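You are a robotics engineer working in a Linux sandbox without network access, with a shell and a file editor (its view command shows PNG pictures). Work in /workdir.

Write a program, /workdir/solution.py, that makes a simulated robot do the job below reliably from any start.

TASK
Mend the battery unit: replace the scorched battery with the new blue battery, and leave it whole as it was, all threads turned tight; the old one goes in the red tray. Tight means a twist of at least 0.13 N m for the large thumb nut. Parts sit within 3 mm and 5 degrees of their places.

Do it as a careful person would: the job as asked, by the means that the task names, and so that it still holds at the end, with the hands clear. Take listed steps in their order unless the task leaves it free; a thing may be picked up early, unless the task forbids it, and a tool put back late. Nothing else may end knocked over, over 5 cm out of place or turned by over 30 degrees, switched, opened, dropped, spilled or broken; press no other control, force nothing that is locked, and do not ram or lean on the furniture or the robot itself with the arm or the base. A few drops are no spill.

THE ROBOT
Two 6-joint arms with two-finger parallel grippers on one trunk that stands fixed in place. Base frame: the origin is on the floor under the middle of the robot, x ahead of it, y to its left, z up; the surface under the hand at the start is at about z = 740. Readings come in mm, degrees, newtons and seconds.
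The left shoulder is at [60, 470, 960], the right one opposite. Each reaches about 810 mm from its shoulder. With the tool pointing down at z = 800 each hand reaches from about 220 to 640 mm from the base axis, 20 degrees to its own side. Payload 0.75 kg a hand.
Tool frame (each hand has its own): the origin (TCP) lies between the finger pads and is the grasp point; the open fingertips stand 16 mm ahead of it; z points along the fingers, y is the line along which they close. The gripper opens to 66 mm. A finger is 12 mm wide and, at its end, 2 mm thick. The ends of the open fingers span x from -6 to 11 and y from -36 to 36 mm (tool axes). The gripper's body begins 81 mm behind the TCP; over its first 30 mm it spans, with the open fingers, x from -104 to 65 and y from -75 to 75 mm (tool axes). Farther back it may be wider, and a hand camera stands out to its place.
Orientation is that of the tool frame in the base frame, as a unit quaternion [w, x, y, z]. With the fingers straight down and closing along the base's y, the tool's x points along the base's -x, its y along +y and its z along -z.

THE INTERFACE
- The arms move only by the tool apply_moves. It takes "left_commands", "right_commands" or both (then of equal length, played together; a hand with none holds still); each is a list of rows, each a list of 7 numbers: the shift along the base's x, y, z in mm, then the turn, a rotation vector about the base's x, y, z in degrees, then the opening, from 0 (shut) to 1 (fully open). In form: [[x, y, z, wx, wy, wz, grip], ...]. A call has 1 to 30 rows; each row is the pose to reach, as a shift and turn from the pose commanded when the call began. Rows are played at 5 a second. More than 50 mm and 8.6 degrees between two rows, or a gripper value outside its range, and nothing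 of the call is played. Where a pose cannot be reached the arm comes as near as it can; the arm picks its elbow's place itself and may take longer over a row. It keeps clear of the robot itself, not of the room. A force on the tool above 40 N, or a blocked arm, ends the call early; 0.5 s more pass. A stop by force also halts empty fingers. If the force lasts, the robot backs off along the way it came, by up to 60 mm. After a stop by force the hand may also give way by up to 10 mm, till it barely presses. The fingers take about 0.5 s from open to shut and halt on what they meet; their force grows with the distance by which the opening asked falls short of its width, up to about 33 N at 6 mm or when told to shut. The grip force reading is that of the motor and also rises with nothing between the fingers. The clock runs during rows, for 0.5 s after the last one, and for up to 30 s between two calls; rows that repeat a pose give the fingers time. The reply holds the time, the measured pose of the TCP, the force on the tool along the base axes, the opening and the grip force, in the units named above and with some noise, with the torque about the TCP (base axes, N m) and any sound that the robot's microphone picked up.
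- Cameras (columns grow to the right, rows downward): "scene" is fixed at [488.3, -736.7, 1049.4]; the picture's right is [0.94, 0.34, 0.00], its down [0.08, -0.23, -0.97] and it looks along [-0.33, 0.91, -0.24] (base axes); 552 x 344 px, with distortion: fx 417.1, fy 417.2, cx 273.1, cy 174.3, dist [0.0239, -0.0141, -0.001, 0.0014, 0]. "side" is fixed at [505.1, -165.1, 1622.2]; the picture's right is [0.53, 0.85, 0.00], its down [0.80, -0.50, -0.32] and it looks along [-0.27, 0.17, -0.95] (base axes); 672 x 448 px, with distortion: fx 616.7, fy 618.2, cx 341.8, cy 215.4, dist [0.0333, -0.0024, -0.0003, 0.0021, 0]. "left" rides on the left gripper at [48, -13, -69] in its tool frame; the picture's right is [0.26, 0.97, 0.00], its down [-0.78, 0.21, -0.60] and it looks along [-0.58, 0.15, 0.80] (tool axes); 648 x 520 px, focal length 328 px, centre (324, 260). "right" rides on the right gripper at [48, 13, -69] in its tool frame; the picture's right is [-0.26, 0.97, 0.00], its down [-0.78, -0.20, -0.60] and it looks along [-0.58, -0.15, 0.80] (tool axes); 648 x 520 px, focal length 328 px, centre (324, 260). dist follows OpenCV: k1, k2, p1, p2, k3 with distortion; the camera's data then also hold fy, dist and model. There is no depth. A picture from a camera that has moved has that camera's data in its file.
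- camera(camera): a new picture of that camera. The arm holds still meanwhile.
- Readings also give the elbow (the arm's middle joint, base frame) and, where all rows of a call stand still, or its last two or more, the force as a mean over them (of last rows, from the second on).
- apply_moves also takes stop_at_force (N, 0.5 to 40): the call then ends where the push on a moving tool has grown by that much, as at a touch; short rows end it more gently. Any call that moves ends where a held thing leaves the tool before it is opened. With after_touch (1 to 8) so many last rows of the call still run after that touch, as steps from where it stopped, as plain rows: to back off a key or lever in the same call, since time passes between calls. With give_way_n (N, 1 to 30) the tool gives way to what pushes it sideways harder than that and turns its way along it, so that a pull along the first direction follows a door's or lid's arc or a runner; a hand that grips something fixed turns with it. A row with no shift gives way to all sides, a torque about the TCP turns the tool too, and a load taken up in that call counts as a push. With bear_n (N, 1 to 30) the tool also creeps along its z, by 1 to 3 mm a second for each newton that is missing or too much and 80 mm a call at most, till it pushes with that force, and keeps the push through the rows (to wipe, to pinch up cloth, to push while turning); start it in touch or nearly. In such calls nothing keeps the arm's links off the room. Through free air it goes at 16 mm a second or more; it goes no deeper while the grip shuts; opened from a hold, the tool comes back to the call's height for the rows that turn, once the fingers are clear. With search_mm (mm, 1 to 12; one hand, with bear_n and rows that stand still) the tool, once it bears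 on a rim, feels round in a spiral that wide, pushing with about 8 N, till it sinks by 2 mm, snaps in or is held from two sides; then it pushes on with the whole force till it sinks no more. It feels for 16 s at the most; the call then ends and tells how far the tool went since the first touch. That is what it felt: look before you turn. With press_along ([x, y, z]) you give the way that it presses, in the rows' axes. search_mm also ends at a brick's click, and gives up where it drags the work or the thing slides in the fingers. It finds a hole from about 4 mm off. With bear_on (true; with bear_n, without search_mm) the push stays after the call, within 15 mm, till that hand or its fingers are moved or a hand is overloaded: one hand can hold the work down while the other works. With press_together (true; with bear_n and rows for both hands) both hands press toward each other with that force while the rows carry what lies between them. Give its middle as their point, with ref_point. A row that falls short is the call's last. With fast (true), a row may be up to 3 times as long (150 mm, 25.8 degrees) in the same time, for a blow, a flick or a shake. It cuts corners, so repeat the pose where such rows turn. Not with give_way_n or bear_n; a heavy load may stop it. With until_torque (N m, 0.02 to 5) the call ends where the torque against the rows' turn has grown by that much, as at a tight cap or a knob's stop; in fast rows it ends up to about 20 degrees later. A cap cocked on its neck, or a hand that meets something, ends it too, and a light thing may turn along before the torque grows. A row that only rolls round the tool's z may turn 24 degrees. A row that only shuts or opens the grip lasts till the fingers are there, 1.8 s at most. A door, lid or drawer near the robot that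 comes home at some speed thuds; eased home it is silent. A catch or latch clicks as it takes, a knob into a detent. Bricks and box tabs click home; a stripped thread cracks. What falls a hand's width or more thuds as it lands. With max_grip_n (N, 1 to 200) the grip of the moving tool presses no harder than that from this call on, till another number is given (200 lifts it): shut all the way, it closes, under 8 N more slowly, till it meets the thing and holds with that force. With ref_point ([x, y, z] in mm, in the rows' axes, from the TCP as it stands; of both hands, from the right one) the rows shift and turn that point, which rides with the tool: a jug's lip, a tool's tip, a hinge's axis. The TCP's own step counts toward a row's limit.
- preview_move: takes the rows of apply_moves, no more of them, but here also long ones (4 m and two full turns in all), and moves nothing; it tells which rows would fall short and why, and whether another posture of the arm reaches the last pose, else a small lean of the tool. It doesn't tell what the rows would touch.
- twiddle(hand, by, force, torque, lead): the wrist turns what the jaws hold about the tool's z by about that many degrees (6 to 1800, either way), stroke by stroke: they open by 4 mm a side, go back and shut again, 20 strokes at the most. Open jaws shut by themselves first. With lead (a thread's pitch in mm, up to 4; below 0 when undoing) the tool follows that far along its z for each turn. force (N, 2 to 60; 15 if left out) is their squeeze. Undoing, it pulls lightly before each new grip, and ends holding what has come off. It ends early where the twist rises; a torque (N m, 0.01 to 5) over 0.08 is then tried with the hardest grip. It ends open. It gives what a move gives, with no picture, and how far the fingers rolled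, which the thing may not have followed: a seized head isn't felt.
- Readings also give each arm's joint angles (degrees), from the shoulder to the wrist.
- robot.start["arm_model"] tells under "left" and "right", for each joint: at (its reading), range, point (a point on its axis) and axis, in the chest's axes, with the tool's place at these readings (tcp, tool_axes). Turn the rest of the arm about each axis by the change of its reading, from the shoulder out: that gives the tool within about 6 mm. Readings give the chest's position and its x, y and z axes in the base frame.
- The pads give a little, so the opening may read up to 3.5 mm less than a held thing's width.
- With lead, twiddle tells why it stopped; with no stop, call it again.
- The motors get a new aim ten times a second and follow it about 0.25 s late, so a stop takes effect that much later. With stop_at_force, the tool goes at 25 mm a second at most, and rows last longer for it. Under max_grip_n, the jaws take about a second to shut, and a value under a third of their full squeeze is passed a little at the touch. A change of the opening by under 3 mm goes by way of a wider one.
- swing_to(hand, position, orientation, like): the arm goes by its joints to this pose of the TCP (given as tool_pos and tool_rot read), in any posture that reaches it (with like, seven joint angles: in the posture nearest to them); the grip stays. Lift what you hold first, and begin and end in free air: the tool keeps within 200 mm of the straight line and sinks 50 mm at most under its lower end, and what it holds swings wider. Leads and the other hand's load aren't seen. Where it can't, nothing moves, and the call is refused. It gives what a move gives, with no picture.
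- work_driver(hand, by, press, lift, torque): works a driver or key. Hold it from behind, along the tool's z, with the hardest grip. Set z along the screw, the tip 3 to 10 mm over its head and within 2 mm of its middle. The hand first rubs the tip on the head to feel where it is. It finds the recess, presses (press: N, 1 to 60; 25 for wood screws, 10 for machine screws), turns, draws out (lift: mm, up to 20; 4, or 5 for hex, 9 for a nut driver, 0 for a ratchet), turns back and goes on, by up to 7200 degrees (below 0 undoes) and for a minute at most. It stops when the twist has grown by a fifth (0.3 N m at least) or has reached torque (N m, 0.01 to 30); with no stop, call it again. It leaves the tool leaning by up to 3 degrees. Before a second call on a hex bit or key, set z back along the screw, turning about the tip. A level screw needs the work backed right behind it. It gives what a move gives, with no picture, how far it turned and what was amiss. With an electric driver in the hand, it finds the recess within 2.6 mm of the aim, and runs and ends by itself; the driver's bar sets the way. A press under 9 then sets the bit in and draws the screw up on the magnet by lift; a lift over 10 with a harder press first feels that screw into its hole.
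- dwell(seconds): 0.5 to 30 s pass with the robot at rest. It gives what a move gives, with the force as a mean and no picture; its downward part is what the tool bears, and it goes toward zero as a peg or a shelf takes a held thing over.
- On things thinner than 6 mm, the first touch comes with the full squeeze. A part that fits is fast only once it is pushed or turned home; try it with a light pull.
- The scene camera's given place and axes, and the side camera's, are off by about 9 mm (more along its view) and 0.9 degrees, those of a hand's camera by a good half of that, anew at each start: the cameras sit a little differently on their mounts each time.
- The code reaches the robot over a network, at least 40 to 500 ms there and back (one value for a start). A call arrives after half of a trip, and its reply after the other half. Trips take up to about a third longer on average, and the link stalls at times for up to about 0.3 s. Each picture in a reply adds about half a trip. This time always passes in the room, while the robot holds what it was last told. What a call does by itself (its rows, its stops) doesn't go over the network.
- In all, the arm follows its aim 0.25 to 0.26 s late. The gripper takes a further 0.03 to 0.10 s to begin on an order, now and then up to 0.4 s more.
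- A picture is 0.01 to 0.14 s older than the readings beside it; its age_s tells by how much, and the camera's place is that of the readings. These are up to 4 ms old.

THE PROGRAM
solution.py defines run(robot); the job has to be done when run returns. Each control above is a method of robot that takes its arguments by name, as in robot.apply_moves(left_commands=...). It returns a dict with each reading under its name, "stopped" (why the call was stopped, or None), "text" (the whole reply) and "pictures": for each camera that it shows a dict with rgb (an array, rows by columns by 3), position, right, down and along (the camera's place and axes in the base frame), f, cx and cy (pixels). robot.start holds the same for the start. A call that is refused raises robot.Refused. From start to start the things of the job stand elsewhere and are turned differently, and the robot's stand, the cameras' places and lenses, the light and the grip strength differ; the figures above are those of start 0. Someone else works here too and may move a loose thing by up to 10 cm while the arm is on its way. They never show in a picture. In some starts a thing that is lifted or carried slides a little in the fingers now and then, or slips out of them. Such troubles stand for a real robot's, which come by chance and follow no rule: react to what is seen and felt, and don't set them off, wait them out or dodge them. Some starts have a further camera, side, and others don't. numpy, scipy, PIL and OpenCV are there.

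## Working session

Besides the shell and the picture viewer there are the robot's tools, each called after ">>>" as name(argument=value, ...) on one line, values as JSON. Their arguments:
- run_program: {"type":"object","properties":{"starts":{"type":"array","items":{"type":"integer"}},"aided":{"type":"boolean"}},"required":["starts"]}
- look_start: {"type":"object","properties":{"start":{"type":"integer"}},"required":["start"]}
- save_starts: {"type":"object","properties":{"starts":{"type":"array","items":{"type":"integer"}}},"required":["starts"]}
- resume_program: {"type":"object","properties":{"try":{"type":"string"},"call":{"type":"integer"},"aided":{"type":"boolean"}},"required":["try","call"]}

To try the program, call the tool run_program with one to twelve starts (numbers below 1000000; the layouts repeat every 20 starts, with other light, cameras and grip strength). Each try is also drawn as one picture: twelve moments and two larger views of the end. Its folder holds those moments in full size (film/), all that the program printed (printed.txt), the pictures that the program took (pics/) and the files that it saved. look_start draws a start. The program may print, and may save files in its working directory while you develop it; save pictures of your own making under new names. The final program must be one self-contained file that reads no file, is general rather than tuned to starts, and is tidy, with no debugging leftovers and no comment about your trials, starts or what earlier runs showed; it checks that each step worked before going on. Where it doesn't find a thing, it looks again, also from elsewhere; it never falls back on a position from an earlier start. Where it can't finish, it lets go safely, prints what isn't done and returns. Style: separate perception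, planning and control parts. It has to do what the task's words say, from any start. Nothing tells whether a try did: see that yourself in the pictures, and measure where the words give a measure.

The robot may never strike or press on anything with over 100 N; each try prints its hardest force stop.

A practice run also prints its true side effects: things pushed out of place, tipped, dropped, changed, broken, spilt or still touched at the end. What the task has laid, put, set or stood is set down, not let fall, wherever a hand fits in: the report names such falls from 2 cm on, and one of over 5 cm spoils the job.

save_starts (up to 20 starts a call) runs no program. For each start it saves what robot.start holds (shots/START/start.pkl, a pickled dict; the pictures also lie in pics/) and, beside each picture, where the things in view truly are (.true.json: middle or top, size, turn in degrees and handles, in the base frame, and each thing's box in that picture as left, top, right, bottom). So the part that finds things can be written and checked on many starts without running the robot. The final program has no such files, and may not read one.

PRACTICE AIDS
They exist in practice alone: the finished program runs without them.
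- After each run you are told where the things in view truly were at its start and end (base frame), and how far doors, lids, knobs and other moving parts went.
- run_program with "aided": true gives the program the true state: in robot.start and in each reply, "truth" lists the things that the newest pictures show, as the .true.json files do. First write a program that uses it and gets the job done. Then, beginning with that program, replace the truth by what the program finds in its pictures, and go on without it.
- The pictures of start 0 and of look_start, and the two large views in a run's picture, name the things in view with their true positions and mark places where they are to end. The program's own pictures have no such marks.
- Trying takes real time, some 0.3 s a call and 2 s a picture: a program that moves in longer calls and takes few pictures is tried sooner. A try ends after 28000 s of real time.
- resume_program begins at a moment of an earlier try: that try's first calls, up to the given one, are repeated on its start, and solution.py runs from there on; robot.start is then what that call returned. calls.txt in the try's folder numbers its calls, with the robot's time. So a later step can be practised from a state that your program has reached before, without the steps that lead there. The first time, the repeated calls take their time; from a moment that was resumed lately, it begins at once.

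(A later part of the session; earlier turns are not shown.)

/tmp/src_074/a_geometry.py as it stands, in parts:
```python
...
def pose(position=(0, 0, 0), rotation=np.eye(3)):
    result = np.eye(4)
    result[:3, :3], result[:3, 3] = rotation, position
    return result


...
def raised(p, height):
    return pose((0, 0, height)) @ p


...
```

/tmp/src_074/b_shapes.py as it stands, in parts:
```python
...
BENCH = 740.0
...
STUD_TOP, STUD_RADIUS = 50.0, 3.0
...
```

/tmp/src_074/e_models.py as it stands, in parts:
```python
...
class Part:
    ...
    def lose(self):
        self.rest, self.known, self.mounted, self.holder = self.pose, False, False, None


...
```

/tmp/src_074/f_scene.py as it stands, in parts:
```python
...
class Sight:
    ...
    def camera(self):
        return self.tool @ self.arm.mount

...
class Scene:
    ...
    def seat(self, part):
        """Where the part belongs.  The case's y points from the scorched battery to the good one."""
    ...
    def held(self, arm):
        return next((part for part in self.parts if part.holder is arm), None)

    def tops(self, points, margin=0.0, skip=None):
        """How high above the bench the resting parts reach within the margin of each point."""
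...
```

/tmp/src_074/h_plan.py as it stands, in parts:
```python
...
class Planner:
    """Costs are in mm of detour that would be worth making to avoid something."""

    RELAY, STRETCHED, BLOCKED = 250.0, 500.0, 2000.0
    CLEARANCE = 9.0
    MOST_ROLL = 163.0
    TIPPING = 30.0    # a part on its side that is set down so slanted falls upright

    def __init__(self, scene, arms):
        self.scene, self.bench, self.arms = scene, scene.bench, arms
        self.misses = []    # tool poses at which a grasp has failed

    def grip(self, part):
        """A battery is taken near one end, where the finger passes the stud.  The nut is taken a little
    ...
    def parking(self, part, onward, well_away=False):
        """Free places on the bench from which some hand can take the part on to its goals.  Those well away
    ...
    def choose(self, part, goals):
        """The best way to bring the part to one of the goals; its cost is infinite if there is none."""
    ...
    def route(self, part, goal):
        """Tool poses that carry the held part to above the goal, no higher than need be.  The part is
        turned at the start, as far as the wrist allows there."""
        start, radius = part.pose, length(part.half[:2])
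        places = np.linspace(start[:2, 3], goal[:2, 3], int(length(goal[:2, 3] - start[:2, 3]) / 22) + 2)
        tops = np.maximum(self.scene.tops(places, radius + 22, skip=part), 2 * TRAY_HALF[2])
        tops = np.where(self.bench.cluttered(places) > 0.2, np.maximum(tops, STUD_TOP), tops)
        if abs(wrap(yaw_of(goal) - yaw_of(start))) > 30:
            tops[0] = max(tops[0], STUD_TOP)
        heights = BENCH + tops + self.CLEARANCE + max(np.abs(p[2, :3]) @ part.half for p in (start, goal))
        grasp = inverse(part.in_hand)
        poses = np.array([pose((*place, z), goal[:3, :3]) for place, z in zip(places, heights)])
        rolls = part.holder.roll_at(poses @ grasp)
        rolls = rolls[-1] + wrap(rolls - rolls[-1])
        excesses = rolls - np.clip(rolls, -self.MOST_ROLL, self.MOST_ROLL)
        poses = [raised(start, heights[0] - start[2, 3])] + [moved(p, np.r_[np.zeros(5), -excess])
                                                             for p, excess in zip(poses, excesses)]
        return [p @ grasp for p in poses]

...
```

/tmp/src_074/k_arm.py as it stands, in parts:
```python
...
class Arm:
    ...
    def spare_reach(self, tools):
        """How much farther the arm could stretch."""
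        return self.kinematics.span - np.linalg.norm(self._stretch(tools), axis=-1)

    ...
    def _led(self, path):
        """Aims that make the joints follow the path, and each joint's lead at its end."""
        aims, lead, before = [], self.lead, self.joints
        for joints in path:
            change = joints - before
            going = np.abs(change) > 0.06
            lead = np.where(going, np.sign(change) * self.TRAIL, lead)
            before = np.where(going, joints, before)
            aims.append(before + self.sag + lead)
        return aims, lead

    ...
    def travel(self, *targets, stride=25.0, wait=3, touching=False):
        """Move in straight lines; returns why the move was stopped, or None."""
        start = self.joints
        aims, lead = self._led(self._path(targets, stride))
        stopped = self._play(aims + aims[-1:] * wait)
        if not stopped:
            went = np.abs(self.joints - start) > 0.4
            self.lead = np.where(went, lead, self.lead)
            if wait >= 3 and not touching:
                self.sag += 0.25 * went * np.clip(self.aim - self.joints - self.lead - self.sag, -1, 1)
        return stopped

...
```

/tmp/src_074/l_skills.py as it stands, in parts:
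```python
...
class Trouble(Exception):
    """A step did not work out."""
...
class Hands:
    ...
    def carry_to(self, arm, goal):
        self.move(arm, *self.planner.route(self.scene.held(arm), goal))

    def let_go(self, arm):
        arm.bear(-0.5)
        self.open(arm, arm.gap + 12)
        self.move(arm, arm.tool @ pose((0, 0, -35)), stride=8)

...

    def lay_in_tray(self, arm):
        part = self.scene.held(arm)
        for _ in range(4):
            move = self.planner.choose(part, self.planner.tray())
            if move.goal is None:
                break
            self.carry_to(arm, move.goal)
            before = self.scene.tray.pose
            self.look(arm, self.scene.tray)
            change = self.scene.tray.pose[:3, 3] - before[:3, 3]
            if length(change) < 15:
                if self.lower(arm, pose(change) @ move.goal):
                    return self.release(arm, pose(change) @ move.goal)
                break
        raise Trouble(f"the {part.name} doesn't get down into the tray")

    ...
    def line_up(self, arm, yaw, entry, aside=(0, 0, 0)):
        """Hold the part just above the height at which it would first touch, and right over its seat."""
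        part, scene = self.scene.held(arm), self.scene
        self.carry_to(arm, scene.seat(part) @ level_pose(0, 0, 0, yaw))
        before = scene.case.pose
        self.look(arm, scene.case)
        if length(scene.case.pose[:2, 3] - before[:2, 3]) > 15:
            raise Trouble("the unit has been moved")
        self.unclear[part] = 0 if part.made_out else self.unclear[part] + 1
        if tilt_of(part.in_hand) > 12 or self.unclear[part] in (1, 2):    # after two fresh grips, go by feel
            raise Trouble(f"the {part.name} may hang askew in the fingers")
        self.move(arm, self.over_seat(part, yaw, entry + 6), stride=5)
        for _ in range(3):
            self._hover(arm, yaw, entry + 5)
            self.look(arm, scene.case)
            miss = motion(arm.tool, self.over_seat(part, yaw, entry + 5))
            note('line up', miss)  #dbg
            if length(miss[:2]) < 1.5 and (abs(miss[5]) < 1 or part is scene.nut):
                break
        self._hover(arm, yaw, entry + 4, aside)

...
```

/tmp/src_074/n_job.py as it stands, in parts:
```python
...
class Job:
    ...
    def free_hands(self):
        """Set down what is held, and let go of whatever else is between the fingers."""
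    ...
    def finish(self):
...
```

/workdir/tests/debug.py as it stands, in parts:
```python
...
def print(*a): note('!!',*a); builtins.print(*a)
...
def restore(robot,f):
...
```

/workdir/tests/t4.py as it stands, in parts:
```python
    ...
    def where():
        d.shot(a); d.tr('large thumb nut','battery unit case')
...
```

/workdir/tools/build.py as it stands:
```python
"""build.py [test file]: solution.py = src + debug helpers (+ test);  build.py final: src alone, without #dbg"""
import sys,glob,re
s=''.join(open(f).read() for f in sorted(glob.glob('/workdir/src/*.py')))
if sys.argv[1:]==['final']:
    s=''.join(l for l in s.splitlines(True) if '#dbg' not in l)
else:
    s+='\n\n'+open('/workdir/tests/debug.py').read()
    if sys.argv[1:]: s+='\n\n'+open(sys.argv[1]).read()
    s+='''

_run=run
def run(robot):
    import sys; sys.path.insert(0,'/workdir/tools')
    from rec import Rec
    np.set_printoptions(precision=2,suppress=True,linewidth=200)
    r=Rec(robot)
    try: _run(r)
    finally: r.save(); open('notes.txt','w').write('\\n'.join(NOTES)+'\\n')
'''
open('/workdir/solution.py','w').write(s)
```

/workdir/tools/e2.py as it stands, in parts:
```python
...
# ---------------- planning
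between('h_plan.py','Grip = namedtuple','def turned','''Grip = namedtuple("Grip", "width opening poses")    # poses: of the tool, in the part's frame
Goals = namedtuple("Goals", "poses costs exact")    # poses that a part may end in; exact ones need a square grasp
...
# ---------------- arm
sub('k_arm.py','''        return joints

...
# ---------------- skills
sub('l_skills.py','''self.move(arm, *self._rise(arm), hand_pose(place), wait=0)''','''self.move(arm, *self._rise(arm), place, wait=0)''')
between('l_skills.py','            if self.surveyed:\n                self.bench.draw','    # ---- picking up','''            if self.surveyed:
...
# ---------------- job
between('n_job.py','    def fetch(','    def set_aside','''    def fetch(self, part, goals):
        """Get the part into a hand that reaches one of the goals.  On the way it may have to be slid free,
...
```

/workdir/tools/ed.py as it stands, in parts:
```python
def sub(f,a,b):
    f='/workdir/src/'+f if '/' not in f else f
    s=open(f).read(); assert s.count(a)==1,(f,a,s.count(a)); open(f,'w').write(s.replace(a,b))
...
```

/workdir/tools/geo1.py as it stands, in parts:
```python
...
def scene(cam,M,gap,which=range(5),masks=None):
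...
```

```bash
cd /workdir/tools && cat ed.py | head -20 && python3 - <<'EOF'
from ed import *
sub('k_arm.py','''        """Aims that make the joints follow the path, and each joint's lead at its end."""
        aims, lead, before = [], self.lead, self.joints
        for joints in path:
            change = joints - before
            going = np.abs(change) > 0.06
            lead = np.where(going, np.sign(change) * self.TRAIL, lead)
            before = np.where(going, joints, before)
''','''        """Aims that make the joints follow the path, and each joint's lead at its end.  A stiff joint that
        turns back takes up its lead first, or the tool would dip while the others already move."""
        aims, lead, before = [], self.lead, self.joints
        for joints in path:
            change = joints - before
            going = np.abs(change) > 0.06
            former, lead = lead, np.where(going, np.sign(change) * self.TRAIL, lead)
            if np.abs(lead - former).max() > 0.6 and np.abs(change[1:3]).max() > 1.5:
                aims += [before + self.sag + former + 0.8 * (lead - former)] * 2
            before = np.where(going, joints, before)
''')
EOF
cd /workdir && cat > tests/carry2.py <<'EOF'
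def truth(robot,side):
    r=robot.camera(camera=side)
    return [(x['name'][-4:],x['centre']) for x in r['truth'] if x['name'][-3:] in('nut','ase')]
def run(robot):
    job=restore(robot,'/workdir/runs/081_start129/snap_84.pkl'); h=job.hands; sc=job.scene
    nut=sc.nut; arm=nut.holder
    move=job.planner.choose(nut,job.planner.parking(nut,job.planner.seat(nut)))
    print(nut.pose[:3,3],move.goal[:3,3],truth(robot,'right'))
    h.carry_to(arm,move.goal)
    print(nut.pose[:3,3],truth(robot,'right'))
EOF
python3 tools/build.py tests/carry2.py
```

```text
def sub(f,a,b):
    f='/workdir/src/'+f if '/' not in f else f
    s=open(f).read(); assert s.count(a)==1,(f,a,s.count(a)); open(f,'w').write(s.replace(a,b))
def between(f,a,b,new):
    f='/workdir/src/'+f if '/' not in f else f
    s=open(f).read(); assert s.count(a)==1,(f,a,s.count(a)); i=s.index(a); j=s.index(b,i) if b else len(s); open(f,'w').write(s[:i]+new+s[j:])
```

>>> resume_program(try="081_start129", call=84, aided=true)

```text
start 129: the program ran to its end; ended at 169 s after 4 calls; force stops 0; side effects: bu nut is still touched; picture: runs/083_start129/film.png
truly, at the start (base frame, mm): blue battery middle [465.0, -6.0, 763.0], turned -90.0 degrees; blue battery middle [366.0, 151.0, 749.0], turned -40.0 degrees; yellow clamp bar middle [465.0, -40.0, 778.0], turned -90.0 degrees; large thumb nut middle [465.0, -40.0, 789.0], turned -90.0 degrees; scorched battery middle [465.0, -74.0, 763.0], turned -90.0 degrees; red tray top [472.0, -204.0, 744.0], turned -85.0 degrees; red tray middle [472.0, -204.0, 753.0], turned -85.0 degrees; battery unit case middle [465.0, -40.0, 765.0], turned -90.0 degrees; red plug middle [501.0, -410.0, 746.0], turned -90.0 degrees; insulating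 tape middle [595.0, 40.0, 749.0], turned -90.0 degrees; red lead middle [415.0, -460.0, 743.0]; parts bin middle [690.0, -100.0, 802.0], turned -90.0 degrees; small screw middle [649.0, 129.0, 756.0], turned 70.0 degrees; pencil middle [685.0, -245.0, 744.0], turned 8.0 degrees; tester's TEST key middle [625.0, 307.0, 764.0], slid to -0.0 (shut 0.0, open 2.0); cell tester's contact clip middle [615.0, 333.0, 770.0], turned to -0.0 degrees (shut 0.0, open 100.0)
truly, at the end (base frame, mm): blue battery middle [464.0, -6.0, 763.0], turned -90.0 degrees; blue battery middle [366.0, 151.0, 749.0], turned -40.0 degrees; yellow clamp bar middle [464.0, -40.0, 778.0], turned -90.0 degrees; large thumb nut middle [356.0, -69.0, 784.0], turned -52.0 degrees; scorched battery middle [465.0, -74.0, 763.0], turned -90.0 degrees; red tray top [472.0, -204.0, 744.0], turned -85.0 degrees; battery unit case middle [464.0, -40.0, 765.0], turned -90.0 degrees; red tray middle [472.0, -204.0, 753.0], turned -85.0 degrees; insulating tape middle [595.0, 40.0, 749.0], turned -90.0 degrees; parts bin middle [690.0, -100.0, 802.0], turned -90.0 degrees; red plug middle [501.0, -410.0, 746.0], turned -90.0 degrees; pencil middle [685.0, -245.0, 744.0], turned 8.0 degrees; steel parts dish middle [670.0, 150.0, 761.0], turned -90.0 degrees; cell tester's contact clip middle [615.0, 333.0, 770.0], turned to -0.0 degrees (shut 0.0, open 100.0); small screw middle [661.0, 171.0, 756.0], turned -24.0 degrees; tester's TEST key middle [625.0, 307.0, 764.0], slid to -0.0 (shut 0.0, open 2.0)
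truly, parts that move: tester's TEST key slides from 0 (shut) to 2 (open) mm: -0 at the start, -0 to -0 on the way, -0 at the end; cell tester's contact clip turns from 0 (shut) to 100 (open) degrees: -0 at the start, -0 to -0 on the way, -0 at the end
[468.24 -40.48 803.28] [356.91 -71.34 746.  ] [(' nut', [466.0, -39.0, 803.0]), ('case', [464.0, -40.0, 765.0])]
[358.34 -69.11 783.34] [(' nut', [356.0, -69.0, 784.0]), ('case', [464.0, -40.0, 765.0])]
```

```bash
cd /workdir/tools && python3 - <<'EOF'
from ed import *
sub('k_arm.py','''            if wait >= 3 and not touching:
''','''            if wait >= 3 and not touching and self.spare_reach(targets[-1]) > 8:
''')
sub('h_plan.py','''        heights = BENCH + tops + self.CLEARANCE + max(np.abs(p[2, :3]) @ part.half for p in (start, goal))
''','''        tops += np.where(tops < STUD_TOP, self.CLEARANCE, self.STUD_CLEARANCE)
        heights = BENCH + tops + max(np.abs(p[2, :3]) @ part.half for p in (start, goal))
''')
sub('h_plan.py','''    CLEARANCE = 9.0
''','''    CLEARANCE, STUD_CLEARANCE = 9.0, 14.0
''')
sub('l_skills.py','''    def lay_in_tray(self, arm):
''','''    def put_down(self, arm):
        """Lower the held part onto whatever is right beneath it, and let go."""
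        part = self.scene.held(arm)
        ground = BENCH + self.scene.tops(part.pose[:3, 3], 5.0, skip=part)
        foot = part.pose[2, 3] - np.abs(part.pose[2, :3]) @ part.half
        arm.travel(raised(arm.tool, min(ground - foot, 0) - 2), stride=3, touching=True)
        part.lose()
        self.let_go(arm)

    def lay_in_tray(self, arm):
''')
sub('n_job.py','''        for _ in range(3):
            try:
                self.free_hands()
''','''        """Let go, draw the hands back and report.  What can't be parked is put down where it is."""
        for attempt in range(4):
            try:
                for arm in self.arms:
                    if attempt > 1 and self.scene.held(arm):
                        self.hands.put_down(arm)
                self.free_hands()
''')
EOF
cd /workdir && grep -n "CLEARANCE" src/*.py; grep -n "def tops" -A22 src/f_scene.py; grep -n "def lose" -B30 -A8 src/f_scene.py | head -80
```

```text
src/h_plan.py:27:    CLEARANCE, STUD_CLEARANCE = 9.0, 14.0
src/h_plan.py:280:        tops += np.where(tops < STUD_TOP, self.CLEARANCE, self.STUD_CLEARANCE)
170:    def tops(self, points, margin=0.0, skip=None):
171-        """How high above the bench the resting parts reach within the margin of each point."""
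172-        tops = np.zeros(points.shape[:-1])
173-        for part in self.parts:
174-            if part.known and part.holder is None and part is not skip:
175-                slant = np.abs(part.rest[2, :2]) @ part.half[:2]
176-                for block in part.blocks:
177-                    near = outside(part.rest @ pose((*block.centre, 0)), points, block.half) < margin
178-                    tops = np.maximum(tops, near * (part.rest[2, 3] + block.top + slant - BENCH))
179-        return tops
180-
181-    def _placed(self, part, p):
182-        """The poses of the part and of all that is mounted on it, were it at p."""
183-        if part is not self.case:
184-            return {part: p}
185-        shift = p @ inverse(part.pose)
186-        return {member: shift @ member.pose for member in self.parts if member.mounted}
187-
188-    def _outline(self, sight, placed):
189-        """What the camera sees of the placed parts.  The nut rides up and down, so it tells nothing of the case."""
190-        eye = sight.camera[:3, 3]
191-        poses = {**{part: part.pose for part in self.parts if part.known}, **placed}
192-        solids = {part: part.solid.placed(p) for part, p in poses.items()}
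```

```bash
cd /workdir/tools && python3 - <<'EOF'
from ed import *
sub('h_plan.py','np.where(tops < STUD_TOP, self.CLEARANCE','np.where(tops < STUD_TOP - 2, self.CLEARANCE')
EOF
cd /workdir && cat src/e_models.py
```

```text
# ======================================================================================
# Perception: models of the parts and of the fingers
# ======================================================================================

def finger_corner(side, gap, back, near, outer):
    """A corner of a finger's cross-section, so far back from its tip."""
    y = gap / 2 + (TIP_THICKNESS + FLARE_OUTER * back if outer else FLARE_INNER * back)
    return np.array([TIP_X[near] + FLARE_X[near] * back, side * y, TIP_Z - back])


def finger_outline(gap):
    parts = []
    for side in (-1, 1):
        corner = lambda back, near, outer: finger_corner(side, gap, back, near, outer)
        parts += [line_outline(corner(2, 1, 1), corner(32, 1, 1), (1, 0.2 * side, 0), "dark"),
                  line_outline(corner(2, 0, 0), corner(50, 0, 0), (-1, -side, 0), "dark"),
                  line_outline(corner(0, 0, 0) + (1, 0, 0), corner(0, 1, 0) - (1, 0, 0),
                               (0, -side, 0.3), "dark", spacing=1.0)]
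    return Outline.joined(parts)


def knuckle_corners(side, gap):
    profile = ((15, -22), (28, -42), (33, -62), (-20, -22), (-23, -42), (-25, -62))
    return np.array([(x, side * (gap / 2 + y), z) for x, z in profile for y in (FLARE_INNER * (TIP_Z - z) + 0.5, 24)])


def finger_solids(gap):
    solids = []
    for side in (-1, 1):
        blade = [finger_corner(side, gap, back, near, outer)
                 for back in (0, 60) for near in (0, 1) for outer in (0, 1)]
        solids += [Solid.hull(blade), Solid.hull(knuckle_corners(side, gap))]
    return solids


def case_outline(eye):
    middle = np.array([0, 0, DECK - CASE_HALF[2]])
    parts = [box_outline(eye - middle, CASE_HALF, CASE_ROUNDING, "dark", foot_trust=0.0).placed(pose(middle))]
    for side in (-1, 1):
        parts.append(rectangle_outline(np.array([0, side * POCKET_Y, DECK]), POCKET_HALF, "dark", 0.3))
    return Outline.joined(parts)


def battery_outline(eye, tone):
    parts = [box_outline(eye, BATTERY_HALF, BATTERY_ROUNDING, tone, foot_trust=0.3)]
    if eye[2] > BATTERY_HALF[2]:
        parts.append(rectangle_outline(np.array([0, 0, BATTERY_HALF[2]]), LABEL_HALF, "light"))
    return Outline.joined(parts)


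def bar_outline(eye):
    parts = [box_outline(eye, BAR_HALF, 0.0, "yellow", foot_trust=0.7)]
    top = BAR_HALF[2] * np.sign(eye[2])
    for y, radius in ((-PIN_Y, BAR_END_HOLE), (0, BAR_HOLE), (PIN_Y, BAR_END_HOLE)):
        parts.append(ring_outline(np.array([0, y, top]), radius, -np.array(TONES["yellow"]), count=10))
    return Outline.joined(parts)


def tray_outline(eye):
    return box_outline(eye, TRAY_HALF, 1.0, "red", foot_trust=0.3)


def nut_outline(eye):
    """The face of the nut's head."""
    top = np.array([0, 0, NUT_HALF_HEIGHT])
    return Outline.joined([ring_outline(top, NUT_RIM, "metal", count=48), ring_outline(top, NUT_HOLE, "metal")])


def nut_marks(eye):
    """What tells how the nut lies: its contour, its flutes, its dark hole, and the collar's near edge,
    which counts against it where the plain face should be.  Each kind of mark shares a weight."""
    way, end = unit(eye), np.sign(eye[2])
    head = Solid.disc(NUT_RIM - 1.2, COLLAR_TOP + 1.2, NUT_HALF_HEIGHT)
    collar = Solid.disc(COLLAR_RADIUS - 1.2, -NUT_HALF_HEIGHT, COLLAR_TOP)
    contour = [in_sight(cylinder_outline(eye, NUT_RIM, COLLAR_TOP, NUT_HALF_HEIGHT, "metal"), eye, [collar])]
    marks = []
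    if way[2] > -0.8:
        below = cylinder_outline(eye, COLLAR_RADIUS, -NUT_HALF_HEIGHT, COLLAR_TOP, "metal")
        contour.append(in_sight(below, eye, [head]))
    if abs(way[2]) < 0.8:
        side = Outline.joined(ring_outline((0, 0, z), NUT_RIM, "metal", count=36) for z in (0, 2, 4))
        side = side[side.out @ way > 0.35]
        marks.append((Outline(side.points, (0, 0, 1), side.along, "metal"), 0.7 * ramp(abs(way[2]), 0.9, 0.3)))
    if abs(way[2]) > 0.3:
        edge = Outline.joined(ring_outline((0, 0, end * z), COLLAR_RADIUS, "metal", count=36) for z in (6, 4.7))
        weight = 0.4 * ramp(abs(way[2]), 0.2, 0.8)
        marks += [(ring_outline((0, 0, end * NUT_HALF_HEIGHT), NUT_HOLE - 0.2, "dark"), weight),
                  (edge[edge.out @ unit(way * (1, 1, 0)) > 0.5], -end * weight)]
    return Outline.joined(mark.placed(np.eye(4), weight / max(len(mark), 1))
                          for mark, weight in [(Outline.joined(contour), 1.0)] + marks)


def calibrate_mount(view, mount, gap):
    """The camera's place on the hand, from the outline of the open fingers."""
    outline = finger_outline(gap)
    seen = outline.placed(inverse(mount))
    normals = image_normals(view, seen)[1]
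    across, deep = np.arange(-10, 10.1, 1.0), np.arange(-18, 18.1, 1.5)
    shifts = np.stack(np.meshgrid(across, across, deep), -1).reshape(-1, 3)
    pixels = view.project(seen.points - shifts[:, None])
    image = cv2.GaussianBlur(np.log(view.rgb.max(2) + 0.1), (0, 0), 1.5)
    contrast = view.sample(pixels + 3 * normals, image) - view.sample(pixels - 3 * normals, image)
    best = shifts[(np.clip(contrast, 0, 0.8) * view.contains(pixels)).mean(1).argmax()]
    mount = mount @ pose(best)
    fit = align(view, mount, outline.placed, mount, np.diag(np.square([4, 4, 6, 0.35, 0.35, 0.35])), (6, 4, 3, 2))
    return mount @ inverse(nudged(np.eye(4), fit.step)), fit


# Seen from above, a part is a set of bands: each has, or lacks, a colour between two distances
# from the part's contour (below 0 is inside).  What it stands in the way with is a set of blocks.
Band = namedtuple("Band", "colour sign inner outer")
Block = namedtuple("Block", "centre half top")


UPRIGHT, ON_SIDE, UPSIDE_DOWN = 0, 90, 180    # how far a part has rolled over


class Part:
    """A thing of the job.  Its frame has z upward; one that has toppled lies rolled about its hinge
    in that frame.  While a hand holds it, its pose follows that hand."""

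    def __init__(self, name, size, outline, solid, bands, blocks=None, rounding=0.0, hinge=(0, 1, 0), ways=()):
        self.name, self.bands, self.rounding = name, bands, rounding
        self._size, self._outline, self._solid, self._blocks = np.array(size, float), outline, solid, blocks
        self.hinge, self.ways = np.array(hinge, float), [(UPRIGHT, 0), *ways]    # each way to lie has a yaw
        self.lying = UPRIGHT
        self.rest = None         # where it was seen last
        self.known = False       # it is believed to be there still
        self.mounted = False     # it is a part of the unit
        self.perched = False     # it lies on other parts, at a height and slant that must be seen
        self.holder, self.in_hand = None, None
        self.made_out = False    # the last picture showed how it sits in the fingers

    @property
    def body(self):
        return pose(rotation=turn(self.lying * self.hinge))

    @property
    def half(self):
        return np.abs(self.body[:3, :3]) @ self._size

    @property
    def solid(self):
        return self._solid.placed(self.body)

    @property
    def blocks(self):
        return self._blocks or [Block((0, 0), self.half[:2], self.half[2])]

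    def outline(self, eye):
        return self._outline(carry(inverse(self.body), eye)).placed(self.body)

    @property
    def pose(self):
        return self.rest if self.holder is None else self.holder.tool @ self.in_hand

    def put(self, p, mounted=False, perched=False):
        self.rest, self.known, self.mounted, self.perched, self.holder = p, True, mounted, perched, None

    def attach(self, arm):
        self.in_hand = inverse(arm.tool) @ self.pose
        self.in_hand[1, 3] = 0.0
        self.holder, self.mounted, self.perched = arm, False, False

    def lose(self):
        self.rest, self.known, self.mounted, self.holder = self.pose, False, False, None


def case_part():
    body = Solid.box(CASE_HALF).placed(pose((0, 0, DECK - CASE_HALF[2])))
    blocks = [Block((0, 0), CASE_HALF[:2], DECK), Block((0, 0), np.full(2, STUD_RADIUS), STUD_TOP)]
    blocks += [Block((0, y), np.full(2, PIN_RADIUS), PIN_TOP) for y in (-PIN_Y, PIN_Y)]
    return Part("case", CASE_HALF, case_outline, body, [Band("dark", 1, -99, -3), Band("dark", -1, 10, 18)], blocks)


def battery_part(name, colour):
    ball = unit([(x, y, z) for x in (-1, 0, 1) for y in (-1, 0, 1) for z in (-1, 0, 1) if x or y or z])
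    solid = Solid(ball, np.abs(ball) @ (BATTERY_HALF - BATTERY_ROUNDING) + BATTERY_ROUNDING)
    bands = [Band(colour, 1, -7, -1), Band("labelled" if colour == "blue" else colour, 1, -99, -9),
             Band(colour, -1, 7, 14)]
    return Part(name, BATTERY_HALF, lambda eye: battery_outline(eye, colour), solid, bands, rounding=BATTERY_ROUNDING,
                hinge=(1, 0, 0), ways=[(UPSIDE_DOWN, 0), (ON_SIDE, 0), (ON_SIDE, 180)])


def bar_part():
    return Part("clamp bar", BAR_HALF, bar_outline, Solid.box(BAR_HALF),
                [Band("yellow", 1, -99, -1), Band("yellow", -1, 5, 12)], ways=[(ON_SIDE, 0)])


def nut_part():
    bands = [Band("edge", 1, -1.5, 1), Band("edge", 1, -10, -8), Band("edge", -1, 6, 10)]
    return Part("thumb nut", (NUT_RADIUS, NUT_RADIUS, NUT_HALF_HEIGHT), nut_outline,
                Solid.disc(NUT_RADIUS, -NUT_HALF_HEIGHT, NUT_HALF_HEIGHT), bands, rounding=NUT_RADIUS)


def tray_part():
    (x, y, z), wall = TRAY_HALF, TRAY_WALL / 2
    floor = Solid.box((x, y, wall)).placed(pose((0, 0, wall - z)))
    blocks = [Block((0, 0), TRAY_HALF[:2], TRAY_WALL - z)]
    for sign in (-1, 1):
        blocks += [Block((sign * (x - wall), 0), np.array([wall, y]), z),
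                   Block((0, sign * (y - wall)), np.array([x, wall]), z)]
    return Part("red tray", TRAY_HALF, tray_outline, floor, [Band("red", 1, -99, -3), Band("red", -1, 10, 20)], blocks)
```

```bash
cd /workdir && cat > tests/putdown.py <<'EOF'
def run(robot):
    job=restore(robot,'/workdir/runs/081_start129/snap_84.pkl'); h=job.hands; sc=job.scene
    nut=sc.nut; arm=nut.holder
    move=job.planner.choose(nut,job.planner.parking(nut,job.planner.seat(nut)))
    h.carry_to(arm,move.goal)
    def bad(*a,**k): raise Trouble('no place (test)')
    h.park=bad
    job.finish()
EOF
python3 tools/build.py tests/putdown.py
```

```text
(no output)
```

>>> resume_program(try="081_start129", call=84)

```text
start 129: the program ran to its end; ended at 196 s after 14 calls; force stops 0; side effects: none; picture: runs/084_start129/film.png
truly, at the start (base frame, mm): blue battery middle [465.0, -6.0, 763.0], turned -90.0 degrees; blue battery middle [366.0, 151.0, 749.0], turned -40.0 degrees; yellow clamp bar middle [465.0, -40.0, 778.0], turned -90.0 degrees; large thumb nut middle [465.0, -40.0, 789.0], turned -90.0 degrees; scorched battery middle [465.0, -74.0, 763.0], turned -90.0 degrees; red tray top [472.0, -204.0, 744.0], turned -85.0 degrees; red tray middle [472.0, -204.0, 753.0], turned -85.0 degrees; battery unit case middle [465.0, -40.0, 765.0], turned -90.0 degrees; red plug middle [501.0, -410.0, 746.0], turned -90.0 degrees; insulating tape middle [595.0, 40.0, 749.0], turned -90.0 degrees; red lead middle [415.0, -460.0, 743.0]; parts bin middle [690.0, -100.0, 802.0], turned -90.0 degrees; small screw middle [649.0, 129.0, 756.0], turned 70.0 degrees; pencil middle [685.0, -245.0, 744.0], turned 8.0 degrees; tester's TEST key middle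 [625.0, 307.0, 764.0], slid to -0.0 (shut 0.0, open 2.0); cell tester's contact clip middle [615.0, 333.0, 770.0], turned to -0.0 degrees (shut 0.0, open 100.0)
truly, at the end (base frame, mm): blue battery middle [464.0, -6.0, 763.0], turned -90.0 degrees; blue battery middle [366.0, 151.0, 749.0], turned -40.0 degrees; yellow clamp bar middle [464.0, -40.0, 778.0], turned -90.0 degrees; large thumb nut middle [360.0, -63.0, 746.0], turned -52.0 degrees; scorched battery middle [465.0, -74.0, 763.0], turned -90.0 degrees; red tray top [472.0, -204.0, 744.0], turned -85.0 degrees; red lead middle [415.0, -460.0, 743.0]; red tray middle [472.0, -204.0, 753.0], turned -85.0 degrees; red plug middle [501.0, -410.0, 746.0], turned -90.0 degrees; red plug middle [501.0, -510.0, 746.0], turned -90.0 degrees; cell tester's contact clip middle [615.0, 333.0, 770.0], turned to -0.0 degrees (shut 0.0, open 100.0); tester's TEST key middle [625.0, 307.0, 764.0], slid to -0.0 (shut 0.0, open 2.0); white plug middle [500.0, -562.0, 746.0], turned -90.0 degrees; battery unit case middle [464.0, -40.0, 765.0], turned -90.0 degrees; small circuit board middle [600.0, 470.0, 744.0], turned -83.0 degrees; cell tester middle [645.0, 330.0, 754.0], turned -96.0 degrees
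truly, parts that move: tester's TEST key slides from 0 (shut) to 2 (open) mm: -0 at the start, -0 to -0 on the way, -0 at the end; cell tester's contact clip turns from 0 (shut) to 100 (open) degrees: -0 at the start, -0 to -0 on the way, -0 at the end
Trying to draw the hands back: no place (test).
Trying to draw the hands back: no place (test).
Not done: take off the clamp bar; lay the scorched battery in the tray; put in the new battery; put on the clamp bar; put on the thumb nut; turn the thumb nut tight.
```

```bash
cd /workdir && python3 tools/build.py final && awk 'length>120' solution.py; grep -n "note(\|dbg\|snapshot" solution.py; python3 -c "import solution" && wc -l solution.py && rm -rf /tmp/src_085 && cp -r src /tmp/src_085 && cp solution.py /tmp/final_085.py
```

```text
2628 solution.py
```

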